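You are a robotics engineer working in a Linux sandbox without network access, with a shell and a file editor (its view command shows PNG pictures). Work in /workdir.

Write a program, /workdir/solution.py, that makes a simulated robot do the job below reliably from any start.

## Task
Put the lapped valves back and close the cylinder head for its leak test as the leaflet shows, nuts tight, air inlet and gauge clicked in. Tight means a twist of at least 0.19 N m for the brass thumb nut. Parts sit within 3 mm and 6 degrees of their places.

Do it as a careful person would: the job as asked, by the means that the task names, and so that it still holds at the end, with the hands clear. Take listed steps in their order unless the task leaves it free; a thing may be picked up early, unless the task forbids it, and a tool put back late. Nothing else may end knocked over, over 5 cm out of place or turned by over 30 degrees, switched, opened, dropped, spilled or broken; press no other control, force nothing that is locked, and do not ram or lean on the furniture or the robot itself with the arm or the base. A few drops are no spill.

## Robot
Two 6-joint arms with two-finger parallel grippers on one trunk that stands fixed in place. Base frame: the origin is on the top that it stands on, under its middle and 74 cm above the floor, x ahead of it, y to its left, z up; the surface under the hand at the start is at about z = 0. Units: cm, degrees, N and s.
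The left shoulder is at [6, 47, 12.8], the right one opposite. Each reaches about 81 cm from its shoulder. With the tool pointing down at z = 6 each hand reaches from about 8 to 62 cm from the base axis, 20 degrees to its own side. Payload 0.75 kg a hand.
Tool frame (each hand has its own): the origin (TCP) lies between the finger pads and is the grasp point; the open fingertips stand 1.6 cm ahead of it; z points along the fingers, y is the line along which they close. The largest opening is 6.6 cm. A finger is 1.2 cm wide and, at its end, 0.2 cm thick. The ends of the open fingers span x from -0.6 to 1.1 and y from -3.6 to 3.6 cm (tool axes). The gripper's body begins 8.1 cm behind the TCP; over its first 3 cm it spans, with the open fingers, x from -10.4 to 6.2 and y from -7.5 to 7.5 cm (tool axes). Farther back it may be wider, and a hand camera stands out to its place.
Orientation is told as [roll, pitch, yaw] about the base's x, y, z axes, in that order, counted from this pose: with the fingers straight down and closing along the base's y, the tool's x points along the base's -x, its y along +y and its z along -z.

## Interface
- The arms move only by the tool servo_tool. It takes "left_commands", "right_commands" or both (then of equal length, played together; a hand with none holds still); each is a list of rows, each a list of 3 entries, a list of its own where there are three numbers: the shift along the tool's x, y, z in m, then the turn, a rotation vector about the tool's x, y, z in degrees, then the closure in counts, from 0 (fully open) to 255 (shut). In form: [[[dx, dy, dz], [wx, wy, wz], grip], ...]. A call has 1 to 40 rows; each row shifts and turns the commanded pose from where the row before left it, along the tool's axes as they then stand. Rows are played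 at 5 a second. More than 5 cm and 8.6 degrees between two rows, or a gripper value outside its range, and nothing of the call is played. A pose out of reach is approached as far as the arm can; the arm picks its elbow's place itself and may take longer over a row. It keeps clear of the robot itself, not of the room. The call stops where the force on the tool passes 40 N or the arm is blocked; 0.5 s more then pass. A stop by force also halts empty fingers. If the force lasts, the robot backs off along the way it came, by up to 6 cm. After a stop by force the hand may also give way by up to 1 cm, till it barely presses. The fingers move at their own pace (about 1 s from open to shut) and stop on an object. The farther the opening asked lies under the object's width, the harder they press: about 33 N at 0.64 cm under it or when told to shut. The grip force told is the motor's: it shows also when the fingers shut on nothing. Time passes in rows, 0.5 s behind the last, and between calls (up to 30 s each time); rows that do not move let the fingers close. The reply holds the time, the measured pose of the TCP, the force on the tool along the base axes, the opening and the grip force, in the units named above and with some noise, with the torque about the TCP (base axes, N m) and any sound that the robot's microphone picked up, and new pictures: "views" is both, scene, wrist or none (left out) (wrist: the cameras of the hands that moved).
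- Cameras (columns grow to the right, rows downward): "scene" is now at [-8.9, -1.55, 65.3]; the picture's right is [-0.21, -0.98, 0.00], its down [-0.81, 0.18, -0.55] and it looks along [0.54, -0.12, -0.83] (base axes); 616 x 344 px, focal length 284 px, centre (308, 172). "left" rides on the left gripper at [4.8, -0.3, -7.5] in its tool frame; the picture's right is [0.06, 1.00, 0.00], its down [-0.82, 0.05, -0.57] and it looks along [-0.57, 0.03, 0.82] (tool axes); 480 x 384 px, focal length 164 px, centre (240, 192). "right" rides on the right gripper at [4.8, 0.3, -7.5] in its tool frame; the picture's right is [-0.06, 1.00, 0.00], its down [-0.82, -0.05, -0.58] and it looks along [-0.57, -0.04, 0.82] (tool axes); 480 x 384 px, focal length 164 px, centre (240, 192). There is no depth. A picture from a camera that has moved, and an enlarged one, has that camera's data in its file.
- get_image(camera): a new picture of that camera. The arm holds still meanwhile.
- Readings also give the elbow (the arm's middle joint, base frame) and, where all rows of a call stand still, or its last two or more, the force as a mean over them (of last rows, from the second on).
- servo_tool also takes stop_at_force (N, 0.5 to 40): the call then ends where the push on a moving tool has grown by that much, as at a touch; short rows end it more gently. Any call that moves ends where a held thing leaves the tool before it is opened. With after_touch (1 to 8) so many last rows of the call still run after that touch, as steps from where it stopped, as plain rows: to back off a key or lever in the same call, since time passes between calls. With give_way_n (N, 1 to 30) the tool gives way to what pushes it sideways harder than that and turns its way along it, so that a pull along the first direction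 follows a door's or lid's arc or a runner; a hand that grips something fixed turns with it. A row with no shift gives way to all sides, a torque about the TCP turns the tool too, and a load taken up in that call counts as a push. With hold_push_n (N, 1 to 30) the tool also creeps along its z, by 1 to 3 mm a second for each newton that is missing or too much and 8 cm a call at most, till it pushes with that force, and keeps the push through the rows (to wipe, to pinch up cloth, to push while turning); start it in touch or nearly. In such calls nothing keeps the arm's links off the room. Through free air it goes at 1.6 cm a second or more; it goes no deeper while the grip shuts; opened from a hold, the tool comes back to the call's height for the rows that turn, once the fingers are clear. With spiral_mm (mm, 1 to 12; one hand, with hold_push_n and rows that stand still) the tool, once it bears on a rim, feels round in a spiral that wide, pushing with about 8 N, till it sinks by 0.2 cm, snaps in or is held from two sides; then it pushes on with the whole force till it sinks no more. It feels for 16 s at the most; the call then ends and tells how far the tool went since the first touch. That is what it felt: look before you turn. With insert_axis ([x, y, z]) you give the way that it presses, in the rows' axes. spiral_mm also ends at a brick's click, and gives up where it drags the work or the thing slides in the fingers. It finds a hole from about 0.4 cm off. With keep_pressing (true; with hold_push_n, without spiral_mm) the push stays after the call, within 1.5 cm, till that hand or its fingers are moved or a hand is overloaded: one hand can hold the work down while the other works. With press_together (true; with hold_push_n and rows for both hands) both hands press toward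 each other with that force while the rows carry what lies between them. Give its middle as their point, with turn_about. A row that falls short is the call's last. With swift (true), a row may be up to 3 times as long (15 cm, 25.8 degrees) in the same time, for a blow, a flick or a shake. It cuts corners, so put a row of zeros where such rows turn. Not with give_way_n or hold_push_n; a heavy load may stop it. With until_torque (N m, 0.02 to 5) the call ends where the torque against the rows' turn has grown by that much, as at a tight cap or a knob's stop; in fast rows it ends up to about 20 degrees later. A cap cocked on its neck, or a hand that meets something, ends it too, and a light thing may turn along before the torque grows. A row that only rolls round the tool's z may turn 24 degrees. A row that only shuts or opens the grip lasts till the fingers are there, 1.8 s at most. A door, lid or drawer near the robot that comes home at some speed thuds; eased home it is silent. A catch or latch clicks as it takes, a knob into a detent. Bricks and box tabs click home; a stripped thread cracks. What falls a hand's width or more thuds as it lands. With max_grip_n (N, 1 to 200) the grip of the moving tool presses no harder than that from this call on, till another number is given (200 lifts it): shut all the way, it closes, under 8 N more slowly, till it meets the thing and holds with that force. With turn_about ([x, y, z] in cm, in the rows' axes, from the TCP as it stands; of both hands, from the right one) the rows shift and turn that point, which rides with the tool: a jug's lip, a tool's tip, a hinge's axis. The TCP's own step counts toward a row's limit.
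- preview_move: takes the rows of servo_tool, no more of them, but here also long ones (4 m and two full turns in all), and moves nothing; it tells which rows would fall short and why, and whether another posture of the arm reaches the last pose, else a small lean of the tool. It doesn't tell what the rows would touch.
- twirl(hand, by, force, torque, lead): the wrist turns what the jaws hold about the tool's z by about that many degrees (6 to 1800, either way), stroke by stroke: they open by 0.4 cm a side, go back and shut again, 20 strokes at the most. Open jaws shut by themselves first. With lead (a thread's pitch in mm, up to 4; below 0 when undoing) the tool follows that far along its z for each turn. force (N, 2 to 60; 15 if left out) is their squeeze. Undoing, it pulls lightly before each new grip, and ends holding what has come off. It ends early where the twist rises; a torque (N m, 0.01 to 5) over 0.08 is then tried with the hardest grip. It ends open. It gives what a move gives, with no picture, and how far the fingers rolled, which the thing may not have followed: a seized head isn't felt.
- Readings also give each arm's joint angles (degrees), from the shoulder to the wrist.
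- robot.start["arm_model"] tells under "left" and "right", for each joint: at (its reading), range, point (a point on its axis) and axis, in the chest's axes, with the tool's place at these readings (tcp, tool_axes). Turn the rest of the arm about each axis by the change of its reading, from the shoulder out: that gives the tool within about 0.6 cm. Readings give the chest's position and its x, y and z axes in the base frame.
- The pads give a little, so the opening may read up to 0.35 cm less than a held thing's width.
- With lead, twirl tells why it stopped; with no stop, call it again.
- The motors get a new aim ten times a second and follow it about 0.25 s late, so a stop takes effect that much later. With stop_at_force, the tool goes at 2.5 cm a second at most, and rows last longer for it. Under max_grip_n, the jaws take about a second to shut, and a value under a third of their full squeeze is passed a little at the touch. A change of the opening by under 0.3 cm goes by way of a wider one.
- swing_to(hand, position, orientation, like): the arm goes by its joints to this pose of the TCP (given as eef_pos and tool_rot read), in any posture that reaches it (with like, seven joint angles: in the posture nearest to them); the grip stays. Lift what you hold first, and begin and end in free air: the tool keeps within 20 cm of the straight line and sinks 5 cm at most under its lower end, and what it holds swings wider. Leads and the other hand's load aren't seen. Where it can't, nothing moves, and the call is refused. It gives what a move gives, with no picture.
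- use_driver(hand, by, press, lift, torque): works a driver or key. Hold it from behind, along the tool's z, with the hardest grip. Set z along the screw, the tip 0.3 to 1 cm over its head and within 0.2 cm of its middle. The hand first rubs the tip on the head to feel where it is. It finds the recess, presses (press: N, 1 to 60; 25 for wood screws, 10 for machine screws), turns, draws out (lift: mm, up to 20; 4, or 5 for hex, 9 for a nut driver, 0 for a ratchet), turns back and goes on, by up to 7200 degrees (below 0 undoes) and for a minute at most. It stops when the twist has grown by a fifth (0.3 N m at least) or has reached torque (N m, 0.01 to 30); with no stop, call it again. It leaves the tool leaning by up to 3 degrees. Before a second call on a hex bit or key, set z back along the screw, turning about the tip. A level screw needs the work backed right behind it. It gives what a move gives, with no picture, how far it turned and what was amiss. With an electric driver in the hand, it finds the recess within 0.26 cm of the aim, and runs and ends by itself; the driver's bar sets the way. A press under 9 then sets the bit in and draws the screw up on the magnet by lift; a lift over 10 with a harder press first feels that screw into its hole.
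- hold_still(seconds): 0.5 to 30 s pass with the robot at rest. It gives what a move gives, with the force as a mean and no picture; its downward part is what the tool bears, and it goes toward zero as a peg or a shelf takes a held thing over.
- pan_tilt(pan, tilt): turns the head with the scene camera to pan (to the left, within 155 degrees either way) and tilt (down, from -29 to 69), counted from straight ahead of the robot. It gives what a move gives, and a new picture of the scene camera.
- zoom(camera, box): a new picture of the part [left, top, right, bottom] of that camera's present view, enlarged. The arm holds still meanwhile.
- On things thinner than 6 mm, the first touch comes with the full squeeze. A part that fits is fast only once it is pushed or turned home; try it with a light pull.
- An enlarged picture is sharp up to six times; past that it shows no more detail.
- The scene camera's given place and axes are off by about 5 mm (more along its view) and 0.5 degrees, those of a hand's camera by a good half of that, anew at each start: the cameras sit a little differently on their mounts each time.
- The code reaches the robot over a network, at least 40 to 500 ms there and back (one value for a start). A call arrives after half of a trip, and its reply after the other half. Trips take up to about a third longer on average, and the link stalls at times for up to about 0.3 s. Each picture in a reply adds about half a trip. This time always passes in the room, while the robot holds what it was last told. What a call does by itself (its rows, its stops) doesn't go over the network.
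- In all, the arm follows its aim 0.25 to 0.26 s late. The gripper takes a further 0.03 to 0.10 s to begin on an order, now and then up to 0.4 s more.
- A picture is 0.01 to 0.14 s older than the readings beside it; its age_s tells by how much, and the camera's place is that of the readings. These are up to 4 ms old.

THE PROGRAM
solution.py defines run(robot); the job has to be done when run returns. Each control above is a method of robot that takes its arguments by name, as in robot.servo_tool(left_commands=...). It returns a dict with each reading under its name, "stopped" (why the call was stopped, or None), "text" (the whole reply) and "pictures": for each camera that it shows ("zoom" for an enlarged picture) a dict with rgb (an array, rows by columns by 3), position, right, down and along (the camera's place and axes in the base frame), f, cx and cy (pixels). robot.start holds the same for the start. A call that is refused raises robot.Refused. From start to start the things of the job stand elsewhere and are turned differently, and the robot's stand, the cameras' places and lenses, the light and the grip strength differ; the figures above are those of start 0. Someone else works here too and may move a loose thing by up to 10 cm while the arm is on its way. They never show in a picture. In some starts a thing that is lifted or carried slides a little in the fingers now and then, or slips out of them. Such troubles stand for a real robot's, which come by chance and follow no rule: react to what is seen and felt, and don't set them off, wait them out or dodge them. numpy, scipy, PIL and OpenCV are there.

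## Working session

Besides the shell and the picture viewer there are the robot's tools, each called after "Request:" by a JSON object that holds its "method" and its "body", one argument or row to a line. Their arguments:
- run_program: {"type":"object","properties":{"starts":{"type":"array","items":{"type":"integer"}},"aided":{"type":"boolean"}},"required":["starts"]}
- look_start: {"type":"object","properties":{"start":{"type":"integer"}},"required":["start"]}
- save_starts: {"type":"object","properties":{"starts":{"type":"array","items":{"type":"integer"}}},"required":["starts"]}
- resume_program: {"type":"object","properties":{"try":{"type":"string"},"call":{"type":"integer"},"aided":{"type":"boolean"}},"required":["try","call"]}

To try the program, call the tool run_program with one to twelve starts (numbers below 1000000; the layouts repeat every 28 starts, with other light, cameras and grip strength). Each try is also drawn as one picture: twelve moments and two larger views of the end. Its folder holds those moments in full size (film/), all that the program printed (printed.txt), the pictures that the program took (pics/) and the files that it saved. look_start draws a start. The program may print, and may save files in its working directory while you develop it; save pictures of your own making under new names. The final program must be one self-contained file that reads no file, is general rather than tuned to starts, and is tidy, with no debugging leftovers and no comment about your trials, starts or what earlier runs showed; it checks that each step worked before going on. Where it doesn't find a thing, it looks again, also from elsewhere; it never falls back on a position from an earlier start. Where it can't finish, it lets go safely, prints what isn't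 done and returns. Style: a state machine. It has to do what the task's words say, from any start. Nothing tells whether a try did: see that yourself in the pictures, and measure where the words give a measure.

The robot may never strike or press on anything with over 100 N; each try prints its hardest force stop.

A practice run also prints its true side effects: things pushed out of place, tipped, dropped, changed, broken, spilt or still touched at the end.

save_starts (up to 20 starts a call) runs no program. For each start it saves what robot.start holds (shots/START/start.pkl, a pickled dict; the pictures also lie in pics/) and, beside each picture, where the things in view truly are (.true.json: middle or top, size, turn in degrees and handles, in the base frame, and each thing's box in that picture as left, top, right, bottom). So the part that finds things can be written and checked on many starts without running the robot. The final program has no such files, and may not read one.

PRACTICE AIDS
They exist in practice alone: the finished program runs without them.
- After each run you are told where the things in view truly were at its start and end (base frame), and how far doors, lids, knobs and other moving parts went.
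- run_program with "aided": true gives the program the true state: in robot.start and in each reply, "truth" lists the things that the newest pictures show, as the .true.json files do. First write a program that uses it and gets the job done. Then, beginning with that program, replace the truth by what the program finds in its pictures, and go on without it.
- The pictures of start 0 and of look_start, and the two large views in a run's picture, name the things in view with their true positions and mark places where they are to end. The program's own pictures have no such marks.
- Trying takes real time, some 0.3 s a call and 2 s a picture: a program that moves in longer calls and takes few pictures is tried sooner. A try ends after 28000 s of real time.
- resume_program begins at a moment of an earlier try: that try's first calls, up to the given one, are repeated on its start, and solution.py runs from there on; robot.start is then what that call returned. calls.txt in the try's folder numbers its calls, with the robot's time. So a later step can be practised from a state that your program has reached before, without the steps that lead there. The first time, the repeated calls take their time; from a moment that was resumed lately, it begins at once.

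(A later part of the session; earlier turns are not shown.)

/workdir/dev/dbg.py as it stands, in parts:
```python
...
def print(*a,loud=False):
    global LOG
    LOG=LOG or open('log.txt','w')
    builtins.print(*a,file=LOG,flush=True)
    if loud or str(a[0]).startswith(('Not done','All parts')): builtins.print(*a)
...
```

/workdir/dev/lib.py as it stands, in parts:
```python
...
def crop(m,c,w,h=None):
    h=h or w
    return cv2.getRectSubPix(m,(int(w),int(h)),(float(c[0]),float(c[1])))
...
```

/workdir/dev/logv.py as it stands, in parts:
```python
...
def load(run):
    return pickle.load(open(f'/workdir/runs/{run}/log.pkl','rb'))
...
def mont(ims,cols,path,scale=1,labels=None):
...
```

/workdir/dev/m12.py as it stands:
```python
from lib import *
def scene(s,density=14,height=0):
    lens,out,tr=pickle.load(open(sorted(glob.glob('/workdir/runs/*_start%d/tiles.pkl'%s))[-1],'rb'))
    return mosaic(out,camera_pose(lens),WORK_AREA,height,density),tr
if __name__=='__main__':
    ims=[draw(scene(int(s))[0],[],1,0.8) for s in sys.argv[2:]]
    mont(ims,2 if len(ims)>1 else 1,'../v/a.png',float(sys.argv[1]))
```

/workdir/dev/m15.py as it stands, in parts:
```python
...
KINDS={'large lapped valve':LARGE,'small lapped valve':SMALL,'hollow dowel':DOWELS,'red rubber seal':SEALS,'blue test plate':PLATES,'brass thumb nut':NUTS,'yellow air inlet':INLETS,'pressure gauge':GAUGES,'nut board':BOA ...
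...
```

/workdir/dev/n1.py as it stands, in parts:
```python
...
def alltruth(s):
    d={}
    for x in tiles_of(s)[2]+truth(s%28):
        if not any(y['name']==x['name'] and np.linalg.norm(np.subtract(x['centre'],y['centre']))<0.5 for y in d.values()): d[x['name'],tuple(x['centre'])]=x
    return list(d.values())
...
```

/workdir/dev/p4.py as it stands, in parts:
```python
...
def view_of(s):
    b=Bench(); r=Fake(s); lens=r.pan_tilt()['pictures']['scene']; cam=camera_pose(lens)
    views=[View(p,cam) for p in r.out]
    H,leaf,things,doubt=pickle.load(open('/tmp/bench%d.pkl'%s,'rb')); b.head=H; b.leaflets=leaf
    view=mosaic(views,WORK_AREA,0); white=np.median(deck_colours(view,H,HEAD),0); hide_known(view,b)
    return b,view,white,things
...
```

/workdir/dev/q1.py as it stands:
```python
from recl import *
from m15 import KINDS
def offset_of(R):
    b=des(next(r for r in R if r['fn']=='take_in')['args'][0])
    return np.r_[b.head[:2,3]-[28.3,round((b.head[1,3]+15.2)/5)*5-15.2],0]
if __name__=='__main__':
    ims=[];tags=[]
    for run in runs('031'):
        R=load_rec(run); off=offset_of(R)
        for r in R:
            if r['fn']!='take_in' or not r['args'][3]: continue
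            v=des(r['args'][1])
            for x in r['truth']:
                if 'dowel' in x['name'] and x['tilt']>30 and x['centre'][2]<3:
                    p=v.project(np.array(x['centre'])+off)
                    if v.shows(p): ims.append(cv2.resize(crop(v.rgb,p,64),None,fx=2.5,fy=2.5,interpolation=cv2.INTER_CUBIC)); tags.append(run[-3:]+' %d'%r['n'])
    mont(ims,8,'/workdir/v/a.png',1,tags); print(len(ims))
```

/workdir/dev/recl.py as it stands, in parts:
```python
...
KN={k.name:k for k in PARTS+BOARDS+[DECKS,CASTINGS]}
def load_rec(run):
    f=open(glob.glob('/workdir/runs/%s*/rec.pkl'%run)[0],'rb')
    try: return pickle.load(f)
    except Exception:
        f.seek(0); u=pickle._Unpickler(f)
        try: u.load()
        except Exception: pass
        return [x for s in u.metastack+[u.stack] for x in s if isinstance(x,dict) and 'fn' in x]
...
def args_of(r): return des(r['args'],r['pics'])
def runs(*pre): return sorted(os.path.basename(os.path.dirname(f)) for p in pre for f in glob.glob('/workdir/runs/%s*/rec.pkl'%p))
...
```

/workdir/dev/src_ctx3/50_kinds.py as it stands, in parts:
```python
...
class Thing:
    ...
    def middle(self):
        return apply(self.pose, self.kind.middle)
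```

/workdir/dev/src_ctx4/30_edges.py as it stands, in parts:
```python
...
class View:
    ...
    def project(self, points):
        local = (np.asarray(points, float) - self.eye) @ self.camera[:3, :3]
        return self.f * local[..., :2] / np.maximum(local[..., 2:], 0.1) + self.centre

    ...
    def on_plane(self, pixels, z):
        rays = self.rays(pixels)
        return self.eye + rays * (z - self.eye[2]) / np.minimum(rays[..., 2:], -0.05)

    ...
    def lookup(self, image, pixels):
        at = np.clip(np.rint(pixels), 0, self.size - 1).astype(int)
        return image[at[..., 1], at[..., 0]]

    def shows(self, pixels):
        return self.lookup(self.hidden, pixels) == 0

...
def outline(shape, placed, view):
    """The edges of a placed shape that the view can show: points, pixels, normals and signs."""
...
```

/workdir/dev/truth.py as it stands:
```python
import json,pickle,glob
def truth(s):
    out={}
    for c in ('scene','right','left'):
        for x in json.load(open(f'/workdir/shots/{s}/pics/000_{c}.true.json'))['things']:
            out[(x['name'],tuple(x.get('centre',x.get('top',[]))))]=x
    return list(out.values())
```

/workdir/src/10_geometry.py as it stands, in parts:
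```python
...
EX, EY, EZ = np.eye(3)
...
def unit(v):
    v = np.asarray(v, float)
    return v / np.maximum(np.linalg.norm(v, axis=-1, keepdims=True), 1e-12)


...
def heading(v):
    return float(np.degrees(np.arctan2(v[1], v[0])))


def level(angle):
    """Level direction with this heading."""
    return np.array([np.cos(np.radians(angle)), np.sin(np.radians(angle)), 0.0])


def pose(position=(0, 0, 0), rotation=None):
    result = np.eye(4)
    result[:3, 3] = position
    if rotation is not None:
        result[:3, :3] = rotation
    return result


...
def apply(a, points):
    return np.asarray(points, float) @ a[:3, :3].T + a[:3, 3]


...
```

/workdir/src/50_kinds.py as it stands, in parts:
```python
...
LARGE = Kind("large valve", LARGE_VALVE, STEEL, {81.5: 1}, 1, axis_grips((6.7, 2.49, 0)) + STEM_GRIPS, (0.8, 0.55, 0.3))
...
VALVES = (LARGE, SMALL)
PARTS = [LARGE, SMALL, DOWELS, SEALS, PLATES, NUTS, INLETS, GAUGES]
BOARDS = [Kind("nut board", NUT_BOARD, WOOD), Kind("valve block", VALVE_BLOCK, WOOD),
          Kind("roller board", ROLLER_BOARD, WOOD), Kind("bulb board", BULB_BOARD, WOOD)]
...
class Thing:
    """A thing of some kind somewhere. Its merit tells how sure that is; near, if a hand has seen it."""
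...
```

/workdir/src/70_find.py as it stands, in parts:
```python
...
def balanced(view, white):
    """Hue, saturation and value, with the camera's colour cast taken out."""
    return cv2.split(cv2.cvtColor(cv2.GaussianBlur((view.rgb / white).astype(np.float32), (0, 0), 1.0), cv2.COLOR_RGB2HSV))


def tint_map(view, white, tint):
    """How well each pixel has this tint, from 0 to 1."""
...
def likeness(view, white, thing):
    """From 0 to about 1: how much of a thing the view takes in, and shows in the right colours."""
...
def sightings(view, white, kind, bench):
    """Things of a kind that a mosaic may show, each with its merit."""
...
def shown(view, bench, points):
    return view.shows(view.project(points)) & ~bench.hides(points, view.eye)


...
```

View /workdir/v/a.png

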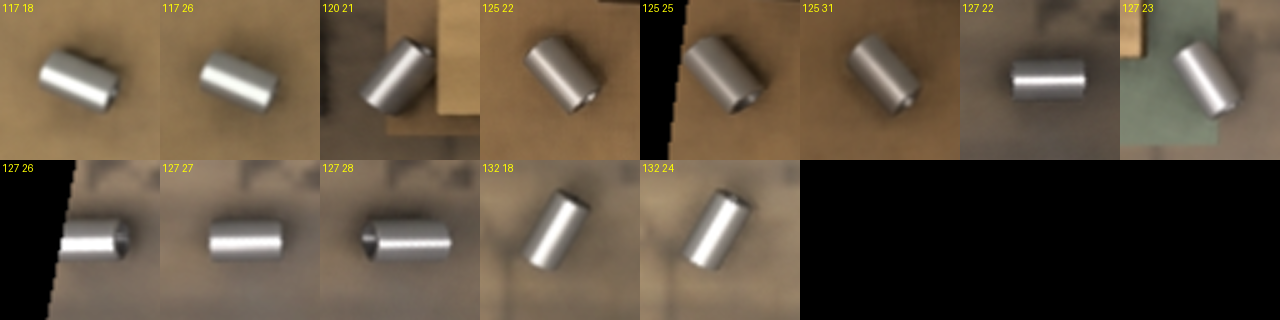

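View /workdir/v/b.png

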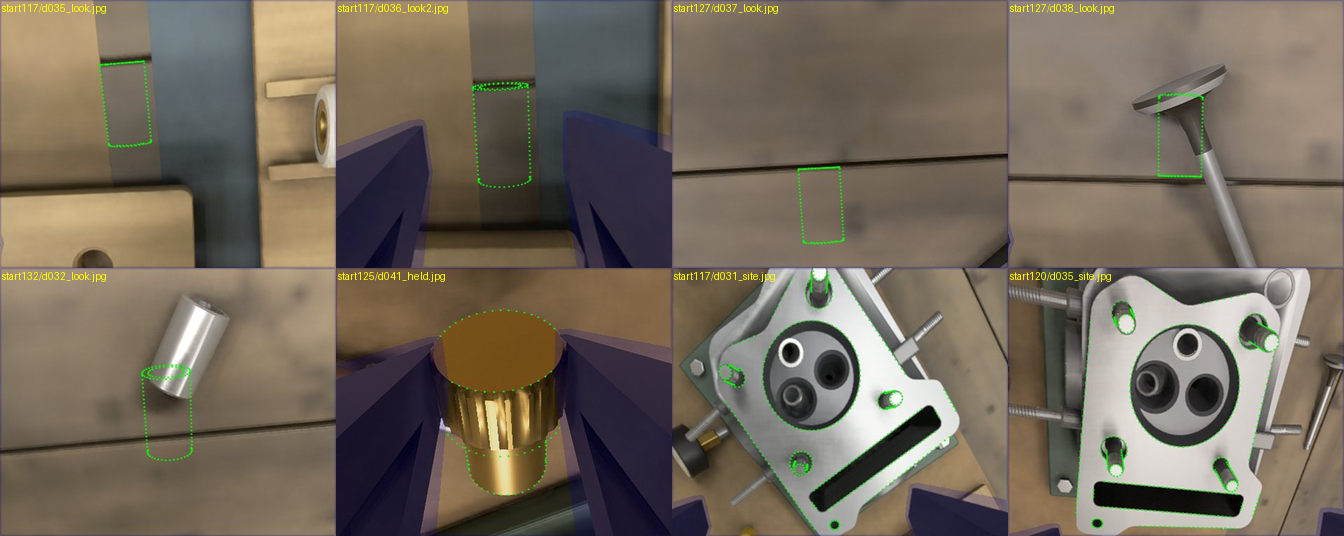

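```bash
cd /workdir/dev; cat > q2.py <<'P'
# labelled sightings -> /tmp/sight.pkl
from q1 import *
from multiprocessing import Pool
import n1,p4
def cases():
    out=[('S',s,0) for s in range(28,56)]
    for run in runs('030','031'):
        R=load_rec(run); k=0
        for i,r in enumerate(R):
            if r['fn']=='take_in':
                n=sum(KINDS.get(x['name']) in PARTS and x['centre'][2]<5 for x in r['truth'])
                k+=1
                if k<=16 and (n or k%2): out.append(('R',run,i))
    return out
CACHE={}
def get(case):
    if case[0]=='S':
        b,view,white,things=p4.view_of(case[1]); b.boards=[Thing(KN[n],p,m) for n,p,m in things if KN[n] in BOARDS]
        return b,view,white,n1.alltruth(case[1]),False
    if case[1] not in CACHE: CACHE.clear(); CACHE[case[1]]=load_rec(case[1])
    r=CACHE[case[1]][case[2]]; b,view,white,near=args_of(r)
    return b,view,white,(r['truth'] if near else n1.alltruth(28+int(case[1].split('start')[1])%28)),near
def off_of(b): return np.r_[b.head[:2,3]-[28.3,round((b.head[1,3]+15.2)/5)*5-15.2],0]
def work(case):
    cv2.setNumThreads(1)
    b,view,white,tr,near=get(case)
    return case,[(k.name,t.pose,t.merit) for k in PARTS for t in sightings(view,white,k,b)]
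if __name__=='__main__':
    C=cases(); print(len(C),flush=True)
    pickle.dump(list(Pool(2).imap(work,C,3)),open('/tmp/sight.pkl','wb'))
P
grep -n "KINDS" m15.py | head -3; ls /tmp/bench*.pkl | wc -l; time python3 q2.py
```

```text
4:KINDS={'large lapped valve':LARGE,'small lapped valve':SMALL,'hollow dowel':DOWELS,'red rubber seal':SEALS,'blue test plate':PLATES,'brass thumb nut':NUTS,'yellow air inlet':INLETS,'pressure gauge':GAUGES,'nut board':BOARDS[0],'valve block':BOARDS[1]}
17:    cnt=collections.Counter(x['name'] for x in tr if x['name'] in KINDS)
20:        k=KINDS.get(x['name'])
28
199
real	7m46.723s
user	15m15.785s
sys	0m5.246s
```

```bash
cd /workdir/dev; cat > q3.py <<'P'
# features + labels of the sightings -> /tmp/feat.pkl
from q2 import *
def contrast(view,thing):
    pts=apply(thing.pose,thing.kind.inside); px=view.project(pts); best=[]
    cor=thing.corners
    for a in heading(thing.pose[:3,2] if thing.tilt%180>20 and thing.tilt<160 else thing.pose[:3,0] if not thing.kind.round else EX)+np.arange(0,360,45):
        w=level(a); ext=np.ptp(view.on_plane(view.project(cor),thing.middle[2])@w)+0.3
        p2=view.project(pts+w*ext); ok=view.shows(px)&view.shows(p2)
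        if ok.sum()>8: best.append(np.linalg.norm(view.lookup(view.lab,px[ok])-view.lookup(view.lab,p2[ok]),axis=1).mean())
    return min(best,default=0)
def label(t,tr,off):
    grp=lambda k:LARGE if k in VALVES else k
    lab,on=0,None
    for i,x in enumerate(tr):
        k=KINDS.get(x['name'])
        if k not in PARTS: continue
        d=np.linalg.norm((t.middle-off-x['centre'])[:2])
        if grp(k) is grp(t.kind) and d<1.3 and abs(t.tilt-x['tilt'])<20: return 1,i
        if d<k.radius+0.3*t.kind.radius: lab,on=-1,i
    return lab,on
def work(a):
    cv2.setNumThreads(1)
    case,S=a; b,view,white,tr,near=get(case); off=off_of(b); rows=[]
    for n,p,m in S:
        t=Thing(KN[n],p,m); l,i=label(t,tr,off); lk=likeness(view,white,t)
        eye=apply(t.into,view.eye); cols=[]
        for points,normals,tint in t.kind.patches:
            px=view.project(apply(t.pose,points)); sh=view.shows(px)&(normals is None or (unit(eye-points)*normals).sum(1)>0.3)
            cols.append(view.lookup(tint_map(view,white,tint),px[sh]).mean() if sh.sum()>2 else np.nan)
        px=view.project(t.middle)
        rows.append(dict(case=case,near=near,kind=n,tilt=t.tilt,pose=p,merit=m,share=m/max(lk,1e-3),like=lk,cols=cols,con=contrast(view,t),label=l,true=i,vis=view.shows(view.project(apply(t.pose,t.kind.inside))).mean(),crop=crop(draw_small(view,t),(50,50),100)))
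    miss=[]
    for i,x in enumerate(tr):
        k=KINDS.get(x['name'])
        if k in PARTS and x['centre'][2]<5 and not any(r['label']==1 and r['true']==i for r in rows):
            c=np.array(x['centre'])+off; pts=c+np.array([[0,0,0],[1,0,0],[-1,0,0],[0,1,0],[0,-1,0]])*k.radius*0.7
            if shown(view,b,pts).all(): miss.append((case,near,x,crop(view.rgb,view.project(c),100)))
    return rows,miss
def draw_small(view,t):
    c=view.project(t.middle); m=crop(view.rgb,c,100).copy()
    for u in outline(t.kind.shape,t.pose,view)[1][::3]:
        x,y=np.rint(u-c+49.5).astype(int)
        if 0<=x<100 and 0<=y<100: m[y,x]=(0,255,0)
    return m
if __name__=='__main__':
    out=list(Pool(2).imap(work,pickle.load(open('/tmp/sight.pkl','rb')),3))
    pickle.dump(([r for o in out for r in o[0]],[r for o in out for r in o[1]]),open('/tmp/feat.pkl','wb'))
P
time python3 q3.py; cat > q4.py <<'P'
from lib import *
rows,miss=pickle.load(open('/tmp/feat.pkl','rb'))
import collections
grp=lambda r:(r['kind'].split()[-1],'up' if r['tilt']<20 else 'flip' if r['tilt']>160 else 'lie',r['near'])
best={}
for r in rows:
    if r['label']==1:
        k=r['case'],r['true']
        if k not in best or r['merit']>best[k]['merit']: best[k]=r
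P=list(best.values()); N=[r for r in rows if r['label']==0]
q=lambda a,ps:' '.join('%.2f'%x for x in np.nanpercentile(a,ps)) if len(a) else '-'
if __name__=='__main__':
  for g in sorted(set(map(grp,P))):
    p=[r for r in P if grp(r)==g and r['vis']>0.8]; n=[r for r in N if grp(r)==g and r['merit']>0.28]
    print('%-22s n=%3d share %s col %s con %s | false %3d share %s con %s'%(g,len(p),q([r['share'] for r in p],[0,10,50]),q([np.nanmin(r['cols']) for r in p],[0,10,50]),q([r['con'] for r in p],[0,10,50]),len(n),q([r['share'] for r in n],[50,100]),q([r['con'] for r in n],[50,90,100])))
  print(collections.Counter((x['name'],x['tilt']>20,near) for c,near,x,_ in miss))
  mont([cv2.resize(m[3],None,fx=1.3,fy=1.3) for m in miss][:60],10,'/workdir/v/a.png',1,['%s %s'%(str(m[0][1])[-3:],m[2]['name'].split()[-1]) for m in miss][:60])
P
python3 q4.py
```

```text
('dowel', 'lie', True) n= 13 share 0.20 0.24 0.30 col 0.58 0.93 1.00 con 14.49 19.46 24.25 | false 227 share 0.35 0.60 con 3.49 15.47 35.42
('dowel', 'up', False) n= 76 share 0.37 0.55 0.61 col 0.44 0.54 0.96 con 10.07 12.22 19.54 | false  17 share 0.33 0.36 con 3.40 5.82 9.12
('dowel', 'up', True)  n=  7 share 0.58 0.60 0.65 col 0.52 0.56 0.72 con 11.77 19.99 29.75 | false  45 share 0.30 0.45 con 6.63 29.71 42.07
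('gauge', 'lie', False) n=  7 share 0.29 0.30 0.38 col 0.81 0.82 0.93 con 18.51 18.82 31.80 | false   4 share 0.25 0.27 con 28.88 39.07 40.57
('gauge', 'lie', True) n= 12 share 0.11 0.36 0.50 col 0.00 0.84 1.00 con 10.04 12.81 20.74 | false  61 share 0.30 0.47 con 4.08 27.82 41.38
('gauge', 'up', False) n= 27 share 0.62 0.65 0.73 col 0.97 1.00 1.00 con 22.96 27.84 42.00 | false   0 share - con -
('gauge', 'up', True)  n=  8 share 0.34 0.35 0.76 col 0.95 0.98 1.00 con 16.02 26.68 41.79 | false   0 share - con -
('inlet', 'lie', False) n=  1 share 0.40 0.40 0.40 col 0.69 0.69 0.69 con 39.44 39.44 39.44 | false   0 share - con -
('inlet', 'lie', True) n= 11 share 0.32 0.33 0.40 col 0.40 0.46 0.53 con 24.95 29.14 39.00 | false   0 share - con -
('inlet', 'up', False) n= 27 share 0.59 0.62 0.66 col 0.60 0.76 0.84 con 16.16 23.43 28.02 | false   0 share - con -
('inlet', 'up', True)  n= 13 share 0.50 0.51 0.57 col 0.31 0.42 0.62 con 22.89 24.26 28.16 | false   0 share - con -
('nut', 'flip', False) n=  2 share 0.65 0.65 0.66 col 1.00 1.00 1.00 con 23.29 23.38 23.75 | false   1 share 0.37 0.37 con 18.32 18.32 18.32
('nut', 'flip', True)  n=  6 share 0.43 0.43 0.51 col 0.60 0.61 0.83 con 21.57 24.74 29.44 | false   1 share 0.30 0.30 con 8.30 8.30 8.30
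('nut', 'lie', False)  n=  2 share 0.56 0.56 0.56 col 0.77 0.78 0.81 con 23.65 24.20 26.40 | false   2 share 0.37 0.43 con 22.26 22.53 22.59
('nut', 'lie', True)   n= 18 share 0.20 0.29 0.41 col 0.51 0.60 0.73 con 17.99 19.37 22.22 | false   1 share 0.38 0.38 con 21.01 21.01 21.01
('nut', 'up', False)   n=140 share 0.29 0.54 0.60 col 0.89 0.98 1.00 con 10.31 16.49 20.71 | false   0 share - con -
('nut', 'up', True)    n= 41 share 0.32 0.53 0.57 col 0.00 0.12 0.98 con 14.49 15.68 36.99 | false   0 share - con -
('plate', 'up', False) n= 39 share 0.75 0.77 0.81 col 0.35 0.43 0.62 con 23.56 29.32 34.51 | false   0 share - con -
('plate', 'up', True)  n= 15 share 0.68 0.80 0.87 col 0.42 0.43 0.55 con 28.60 30.83 43.49 | false   0 share - con -
('seal', 'up', False)  n= 41 share 0.77 0.80 0.84 col 1.00 1.00 1.00 con 37.55 39.12 42.37 | false   0 share - con -
('seal', 'up', True)   n=  2 share 0.89 0.90 0.93 col 1.00 1.00 1.00 con 41.22 41.67 43.46 | false   0 share - con -
('valve', 'lie', False) n= 72 share 0.34 0.44 0.51 col 0.51 0.76 0.95 con 12.07 16.24 21.43 | false 134 share 0.31 0.42 con 9.94 24.90 37.79
('valve', 'lie', True) n= 18 share 0.37 0.40 0.45 col 0.75 0.79 0.94 con 11.27 15.39 20.59 | false 496 share 0.36 0.64 con 8.96 21.59 42.82
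Counter({('yellow air inlet', True, True): 2, ('brass thumb nut', False, True): 1})
real	0m33.372s
user	0m59.796s
sys	0m2.794s
```

View /workdir/v/a.png

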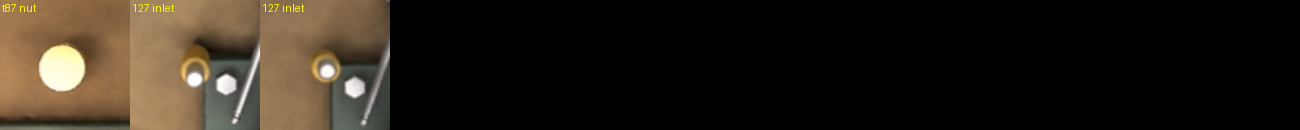

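```bash
cd /workdir/dev; cat > q5.py <<'P'
from q4 import *
f=lambda r:r['merit']*min(1,r['con']/15)
N.sort(key=lambda r:-f(r)); P=[r for r in P if r['vis']>0.8]; P.sort(key=f)
seen=set(); top=[]
for r in N:
    k=(r['case'][1],r['kind'].split()[-1],tuple(np.round(r['pose'][:2,3]/4)))
    if k not in seen: seen.add(k); top.append(r)
L=top[:40]+P[:20]
mont([cv2.resize(r['crop'],None,fx=1.3,fy=1.3) for r in L],10,'/workdir/v/a.png',1,['%s%s %.2f c%.0f'%(r['kind'].split()[-1][:3],'n' if r['near'] else 's',f(r),r['con']) for r in L])
P
python3 q5.py
```

```text
(no output)
```

View /workdir/v/a.png

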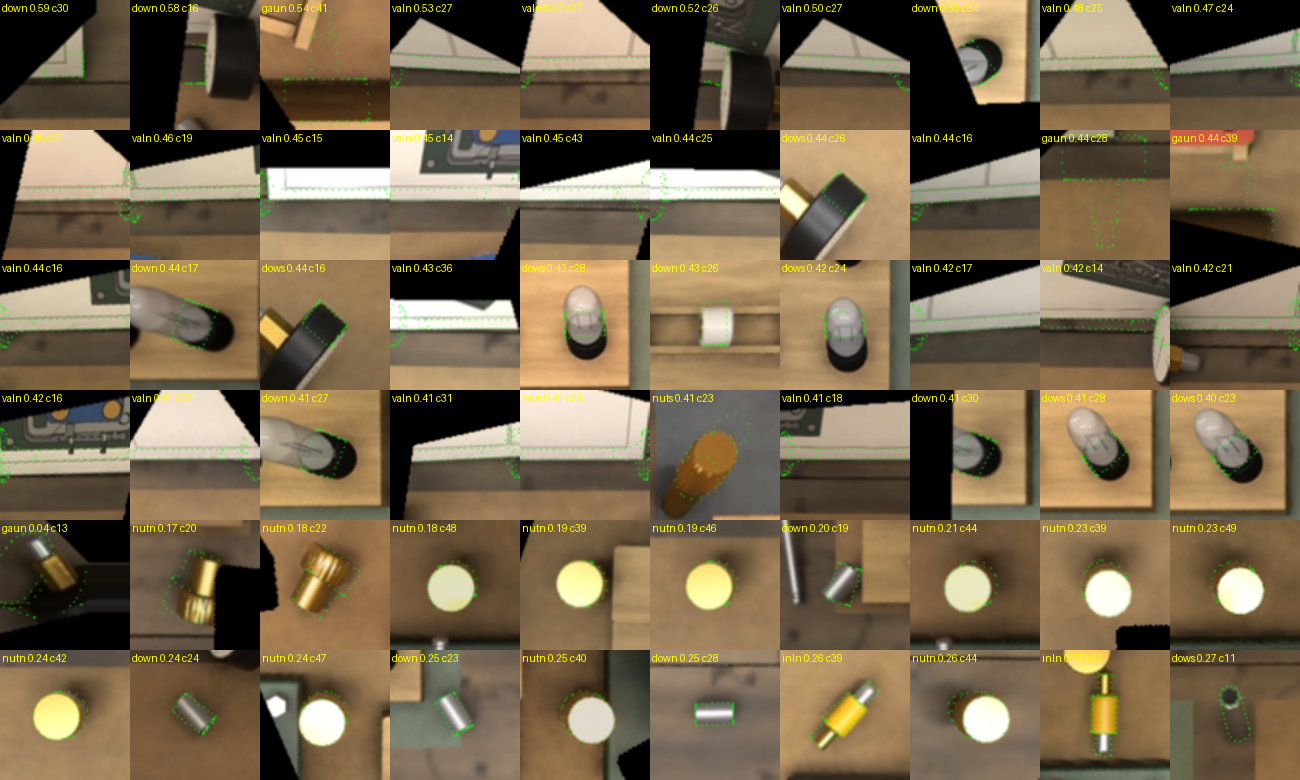

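```bash
cd /workdir; sed -n '/Fitted: large valve/,/GAP WRONG/p' runs/030_start85/log.txt | cut -c1-175 | grep -v "^CHOOSE" | head -50; for s in 87 88 89 90 91 92 94; do grep -h "^   at " runs/030_start$s/log.txt; done | awk -F'[][]' '{print $2}' | python3 -c "
import sys,numpy as np
a=np.loadtxt(sys.stdin); print(len(a),a.mean(0).round(2),a.std(0).round(2),np.abs(a).max(0))"
```

```text
Fitted: large valve
   plan small valve [43.79 1.56 0.66] -> small valve left lean 75 z6.7 depth 0.30 cost 7.6
APPROACH t=191 c=82 real=220
   look small valve d [0.27 0.42 -0.01] z 0.65 tilt 83 merit 0.70 d10
   line off [0.04 0.08 -0.52 -0.32 0.20 0.28] lag [-0.03 -0.84 -0.02 -0.01 -0.01 0.00] [0.12 0.75 0.74 0.33 0.49 0.30]
   line off [0.16 -0.17 0.69 0.29 0.04 -0.35] lag [-0.03 -0.84 0.19 -0.01 -0.08 0.00] [0.12 0.75 0.56 0.33 0.40 0.30]
   line off [0.02 0.03 -0.37 -0.31 0.10 0.29] lag [-0.03 -0.84 0.19 -0.01 -0.08 -0.00] [0.12 0.75 0.56 0.33 0.40 0.25]
   look2 True [-0.01 -0.01 -0.01] 0.74  true[0.65 0.73 -0.04] d11
   line off [0.12 0.14 -0.59 -0.37 0.52 0.09] lag [-0.03 -0.87 0.16 0.01 -0.07 -0.00] [0.12 0.75 0.55 0.23 0.39 0.24]
GRASP t=207 c=90 real=230
   at [0.10 0.03 0.27] [-3.50 2.30 -4.80]
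   GAP WRONG
89 [ 0.01 -0.01  0.  ] [0.09 0.09 0.1 ] [0.3  0.31 0.37]
```

```bash
cd /workdir; sed -n '/look2 False/,/thumb nut 4 right/p' runs/030_start87/log.txt | grep -v "^CHOOSE\|^GRASP\|^CARRY\|^APPROACH" | cut -c1-150 | head -42; echo; sed -n '/Fitted: thumb nut 3/,/thumb nut 4 right/p' runs/030_start90/log.txt | grep "plan\|down\|look\|SEARCH" | cut -c1-130; for k in valve dowel seal plate nut inlet gauge; do echo -n "$k: "; cat runs/030_start{87,88,89,90,92}/log.txt | grep -B1 "^Fitted.*$k" | grep fitted | sed 's/.*fitted \[\S* \S* \(\S*\) .*\] \(\S*\)  .*/\1:\2/' | tr '\n' ' '; echo; done
```

```text
   look2 False [0.00 0.00 0.00] 0.01  true[7.13 -3.71 0.19] d71
   line off [0.13 0.06 -0.38 0.03 -0.66 -0.42] lag [0.03 -0.80 -0.21 -0.07 -0.11 0.02] [0.14 0.40 0.46 0.14 0.24 0.15]
SEARCH t=633 c=321 real=615
   seen gauge [31.05 -17.67 1.57] t64 0.53 | thumb nut [46.42 -33.66 1.20] t88 0.34 leaf 54.4 d72
SEARCH t=636 c=323 real=619
   seen gauge [43.42 -40.67 2.50] t0 1.04 leaf 54.4 d73
SEARCH t=642 c=325 real=624
   seen  leaf 54.4 d74
SEARCH t=646 c=327 real=629
   seen  leaf 54.4 d75
SEARCH t=651 c=329 real=634
   seen  leaf 54.4 d76
SEARCH t=658 c=331 real=640
   seen  leaf 54.4 d77
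SEARCH t=664 c=333 real=647
   seen  leaf 54.4 d78
SEARCH t=671 c=335 real=653
   seen gauge [43.41 -40.69 2.50] t0 0.82 | gauge [51.96 -57.66 2.09] t93 0.55 | air inlet [51.23 -48.06 2.15] t0 0.36 leaf 54.4 d79
SEARCH t=677 c=337 real=659
   seen  leaf 54.4 d80
SEARCH t=681 c=339 real=664
   seen  leaf 54.4 d81
SEARCH t=687 c=341 real=670
   seen  leaf 54.4 d82
SEARCH t=699 c=344 real=679
   seen  leaf 54.4 d83
SEARCH t=706 c=346 real=685
   seen  leaf 54.4 d84
SEARCH t=713 c=348 real=691
   seen gauge [43.59 -40.91 2.50] t0 0.49 leaf 54.4 d85
SEARCH t=718 c=350 real=696
   seen  leaf 54.4 d86
SEARCH t=725 c=352 real=702
   seen  leaf 54.4 d87
SEARCH t=731 c=354 real=710
   seen  leaf 54.4 d88
SEARCH t=736 c=356 real=716
   seen gauge [55.06 -57.22 2.09] t89 0.54 | air inlet [51.19 -48.10 2.15] t0 0.49 | gauge [55.20 -51.81 2.09] t90 0.40 leaf 54.4 d89
SEARCH t=741 c=358 real=722
   seen  leaf 54.4 d90
SEARCH t=748 c=360 real=728
   seen gauge [44.55 -42.15 1.57] t58 0.32 leaf 54.4 d91

SEARCH t=588 c=321 real=612
SEARCH t=593 c=323 real=617
SEARCH t=603 c=325 real=623
SEARCH t=613 c=327 real=631
SEARCH t=620 c=329 real=636
SEARCH t=625 c=331 real=642
SEARCH t=630 c=333 real=649
SEARCH t=636 c=335 real=655
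SEARCH t=640 c=337 real=659
SEARCH t=645 c=339 real=663
SEARCH t=651 c=341 real=669
SEARCH t=659 c=343 real=676
SEARCH t=666 c=345 real=683
SEARCH t=675 c=347 real=691
SEARCH t=683 c=349 real=697
SEARCH t=693 c=351 real=705
SEARCH t=709 c=354 real=715
SEARCH t=717 c=356 real=724
SEARCH t=723 c=358 real=729
SEARCH t=728 c=360 real=733
SEARCH t=734 c=362 real=741
SEARCH t=741 c=364 real=747
SEARCH t=749 c=366 real=754
SEARCH t=757 c=368 real=760
SEARCH t=760 c=370 real=766
SEARCH t=767 c=372 real=772
SEARCH t=774 c=374 real=778
SEARCH t=779 c=376 real=783
SEARCH t=784 c=378 real=789
SEARCH t=791 c=380 real=796
SEARCH t=798 c=382 real=803
   plan thumb nut [50.29 -6.51 1.60] -> bench right lean -15 z2.6 depth 0.55 cost 4.2
   look thumb nut d [0.03 0.03 -0.14] z 1.46 tilt 0 merit 0.50 d88
   look2 False [0.00 0.00 0.00] 0.01  true[-1.22 6.08 0.14] d89
SEARCH t=822 c=390 real=819
   plan thumb nut [49.43 -0.37 1.60] -> bench right lean -22 z2.6 depth 0.55 cost 4.4
   look thumb nut d [0.07 0.11 -0.16] z 1.44 tilt 0 merit 0.57 d91
   look2 True [-0.00 -0.00 -0.00] 0.58  true[-0.40 -0.13 0.16] d92
   down -0.1 [0.02 0.13 0.01] tilt 0.3 F [0.40 -2.70 14.00] 
   plan thumb nut [9.03 -17.91 1.60] -> thumb nut 4 right lean 0 z2.6 depth 0.55 cost 0.0
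valve: -0.06:0.78 -0.05:0.75 -0.01:0.80 0.00:0.81 -0.02:0.80 -0.03:0.80 -0.04:0.82 0.01:0.79 -0.04:0.85 -0.05:0.77 
dowel: -0.02:0.68 -0.04:0.73 -0.01:0.60 -0.03:0.75 0.02:0.60 -0.03:0.38 0.04:0.66 -0.00:0.38 -0.06:0.67 -0.01:0.49 
seal: -0.01:0.88 0.01:0.90 -0.02:0.89 -0.02:0.89 0.00:0.87 
plate: -0.05:0.88 -0.02:0.88 -0.03:0.84 -0.09:0.80 0.06:0.84 
nut: -0.00:0.79 0.00:0.52 0.01:0.66 -0.03:0.52 -0.01:0.72 -0.04:0.47 -0.01:0.59 -0.03:0.54 0.02:0.58 -0.01:0.61 -0.01:0.55 -0.14:0.59 -0.00:0.66 -0.02:0.45 -0.00:0.62 -0.09:0.52 -0.00:0.58 0.03:0.52 -0.03:0.44 -0.01:0.58 
inlet: -0.02:0.58 -0.02:0.65 -0.03:0.66 0.01:0.73 
gauge: 0.03:0.80 0.04:0.71 
```

```bash
cd /workdir; sed -n '/bench right lean 15/,/thumb nut 4 right/p' runs/030_start87/log.txt | sed -n '/seen.*thumb nut.*d9[2-9]\|seen.*thumb.*d10/,$p' | grep -v "^CHOOSE\|^GRASP\|^CARRY\|^APPROACH\|^SEARCH\|seen  leaf" | cut -c1-140 | head -32;  sed -n '/d96/,/d100/p' runs/030_start89/log.txt | cut -c1-140
```

```text
   seen gauge [43.50 -40.67 2.50] t0 0.83 | thumb nut [46.63 -33.75 1.20] t87 0.38 leaf 54.4 d97
   plan thumb nut [46.63 -33.75 1.20] -> bench right lean 90 z2.6 depth 0.55 cost 16.6
   look thumb nut d [-0.16 0.04 -0.20] z 1.00 tilt 79 merit 0.54 d98
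   line off [-0.08 0.18 0.34 -0.02 0.04 -0.12] lag [0.04 -0.46 -0.38 -0.10 -0.04 0.02] [0.14 0.41 0.47 0.14 0.24 0.15]
   look2 True [0.02 -0.00 -0.01] 0.53  true[-0.09 0.61 0.11] d99
   at [-0.07 -0.07 -0.02] [2.50 -0.20 4.90]
   line off [0.17 -0.07 -0.48 0.59 0.45 0.15] lag [0.04 -0.46 -0.39 -0.10 -0.04 0.02] [0.13 0.41 0.47 0.14 0.24 0.15]
   held [0.06 0.01 0.11] [-0.02 -2.85 0.28] 0.70 gap 2.23  true[-0.04 0.57 0.17] d100
   held [-0.00 -0.00 -0.01] [0.00 -0.12 0.00] 0.64 gap 2.23  true[-0.13 0.55 0.05] d101
SET_DOWN t=826 c=385 real=801
   down -0.1 [0.14 0.07 -0.10] tilt 0.2 F [-1.10 -0.10 9.70] 
   plan thumb nut [9.15 -17.92 1.20] -> bench right lean -60 z2.6 depth 0.30 cost 7.4
   look thumb nut d [-0.11 -0.03 -0.15] z 1.05 tilt 90 merit 0.60 d102
   look2 True [0.02 -0.04 0.07] 0.54  true[-0.17 0.58 0.08] d103
   at [-0.14 -0.03 0.11] [-0.40 -8.20 2.80]
   held [-0.01 0.02 0.05] [-0.63 -0.32 1.07] 0.65 gap 2.25  true[-0.11 0.61 0.13] d104
   held [0.01 -0.01 -0.03] [-0.06 0.00 0.10] 0.67 gap 2.24  true[-0.10 0.63 -0.05] d105
SET_DOWN t=858 c=399 real=828
   down -0.1 [-0.02 -0.18 0.04] tilt 0.5 F [2.70 0.00 9.00] 
   plan thumb nut [8.99 -18.17 1.60] -> thumb nut 4 right lean 0 z2.6 depth 0.55 cost 0.0
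   held [-0.00 -0.00 -0.00] [0.02 -0.02 0.01] 0.83 gap 4.02  true[-0.03 -0.26 -0.02] d96
   site [0.01 0.03 0.06 -0.00 0.21 0.11] 0.52 n287 d97
INSERT t=902 c=561 real=977
   trim [-0.18 0.12 1.08] tilt 0.5 F [0.40 -1.60 -0.40] 
   sunk [-0.15 0.20 0.98] tilt 0.5 F [-0.20 0.60 5.60] 
   sunk [-0.12 0.21 0.96] tilt 0.6 F [-2.20 -3.10 8.80] 
CARRY t=914 c=575 real=990
CARRY t=914 c=575 real=991
   held [-0.00 0.00 -0.01] [0.06 -0.03 0.04] 0.84 gap 4.02  true[-0.23 -0.80 -0.20] d98
SET_DOWN t=920 c=577 real=998
   line off [-0.17 0.17 0.27 -0.36 0.29 -0.39] lag [-0.02 -0.42 -0.21 0.02 -0.11 0.00] [0.08 0.71 0.48 0.13 0.13 0.12]
   down -0.1 [0.01 0.22 0.17] tilt 0.6 F [1.10 2.20 12.20] 
CHOOSE t=925 c=580 real=1002
   plan gauge [9.21 -16.52 2.50] -> gauge right lean 0 z4.0 depth 0.80 cost 0.7
APPROACH t=925 c=580 real=1002
   look: NOT FOUND gauge [9.21 -16.52 2.50]  true[0.19 1.92 -0.40] d99
SEARCH t=929 c=582 real=1005
   seen gauge [9.57 -14.06 2.09] t94 0.64 leaf 54.3 d100
```

```bash
cd /workdir; cp -r src dev/src_ctx5; cd dev; python3 - <<'P'
from q4 import *
from q2 import get
import colorsys
for r in sorted([r for r in P if r['kind']=='thumb nut' and r['tilt']<20],key=lambda r:r['cols'][0])[:14]:
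    b,view,white,tr,near=get(r['case']); px=view.project(apply(r['pose'],[0,0,3.2]))
    print('%.2f'%r['cols'][0],np.array([view.lookup(m,px) for m in balanced(view,white)]),end=' ')
print()
import n1
out=[]
for s in range(28,56):
    H,leaf,things,doubt=pickle.load(open('/tmp/bench%d.pkl'%s,'rb')); off=np.r_[H[:2,3]-[28.3,round((H[1,3]+15.2)/5)*5-15.2],0]
    tr=n1.alltruth(s)
    out.append('%d:%.1f(%.1f)'%(s-28,min(np.interp(x['centre'][1],*leaf)-x['centre'][0]-off[0] for x in tr if n1.KINDS.get(x['name']) in PARTS),leaf[1].min()))
print(' '.join(out))
print([ (x['name'],x['centre'],x['size'],x['yaw']) for s in (28,29,46,49) for x in n1.alltruth(s) if 'leaflet' in x['name']])
P
```

```text
0.00 [58.84  0.31  1.57] 0.00 [81.35  0.11  1.53] 0.03 [57.6   0.4   1.38] 0.08 [79.59  0.15  1.6 ] 0.12 [67.61  0.04  1.39] 0.12 [194.07   0.03   1.34] 0.13 [188.77   0.03   1.34] 0.13 [200.45   0.03   1.62] 0.13 [157.87   0.03   1.73] 0.14 [60.45  0.4   1.39] 0.19 [64.33  0.3   1.6 ] 0.36 [64.14  0.32  1.6 ] 0.38 [64.38  0.28  1.33] 0.43 [56.92  0.48  1.33] 
0:4.8(54.6) 1:8.4(54.6) 2:4.5(54.6) 3:3.2(54.6) 4:6.1(53.1) 5:5.5(54.2) 6:2.8(53.1) 7:8.9(52.2) 8:7.6(53.4) 9:4.2(53.5) 10:7.1(53.0) 11:3.1(54.2) 12:6.4(52.8) 13:2.2(54.6) 14:9.3(54.0) 15:5.1(54.6) 16:5.1(54.2) 17:5.2(51.8) 18:4.4(49.7) 19:4.5(53.3) 20:2.7(52.5) 21:4.8(47.5) 22:6.5(53.8) 23:7.8(54.2) 24:3.1(54.6) 25:4.6(54.6) 26:3.4(54.6) 27:4.8(54.0)
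[]
```

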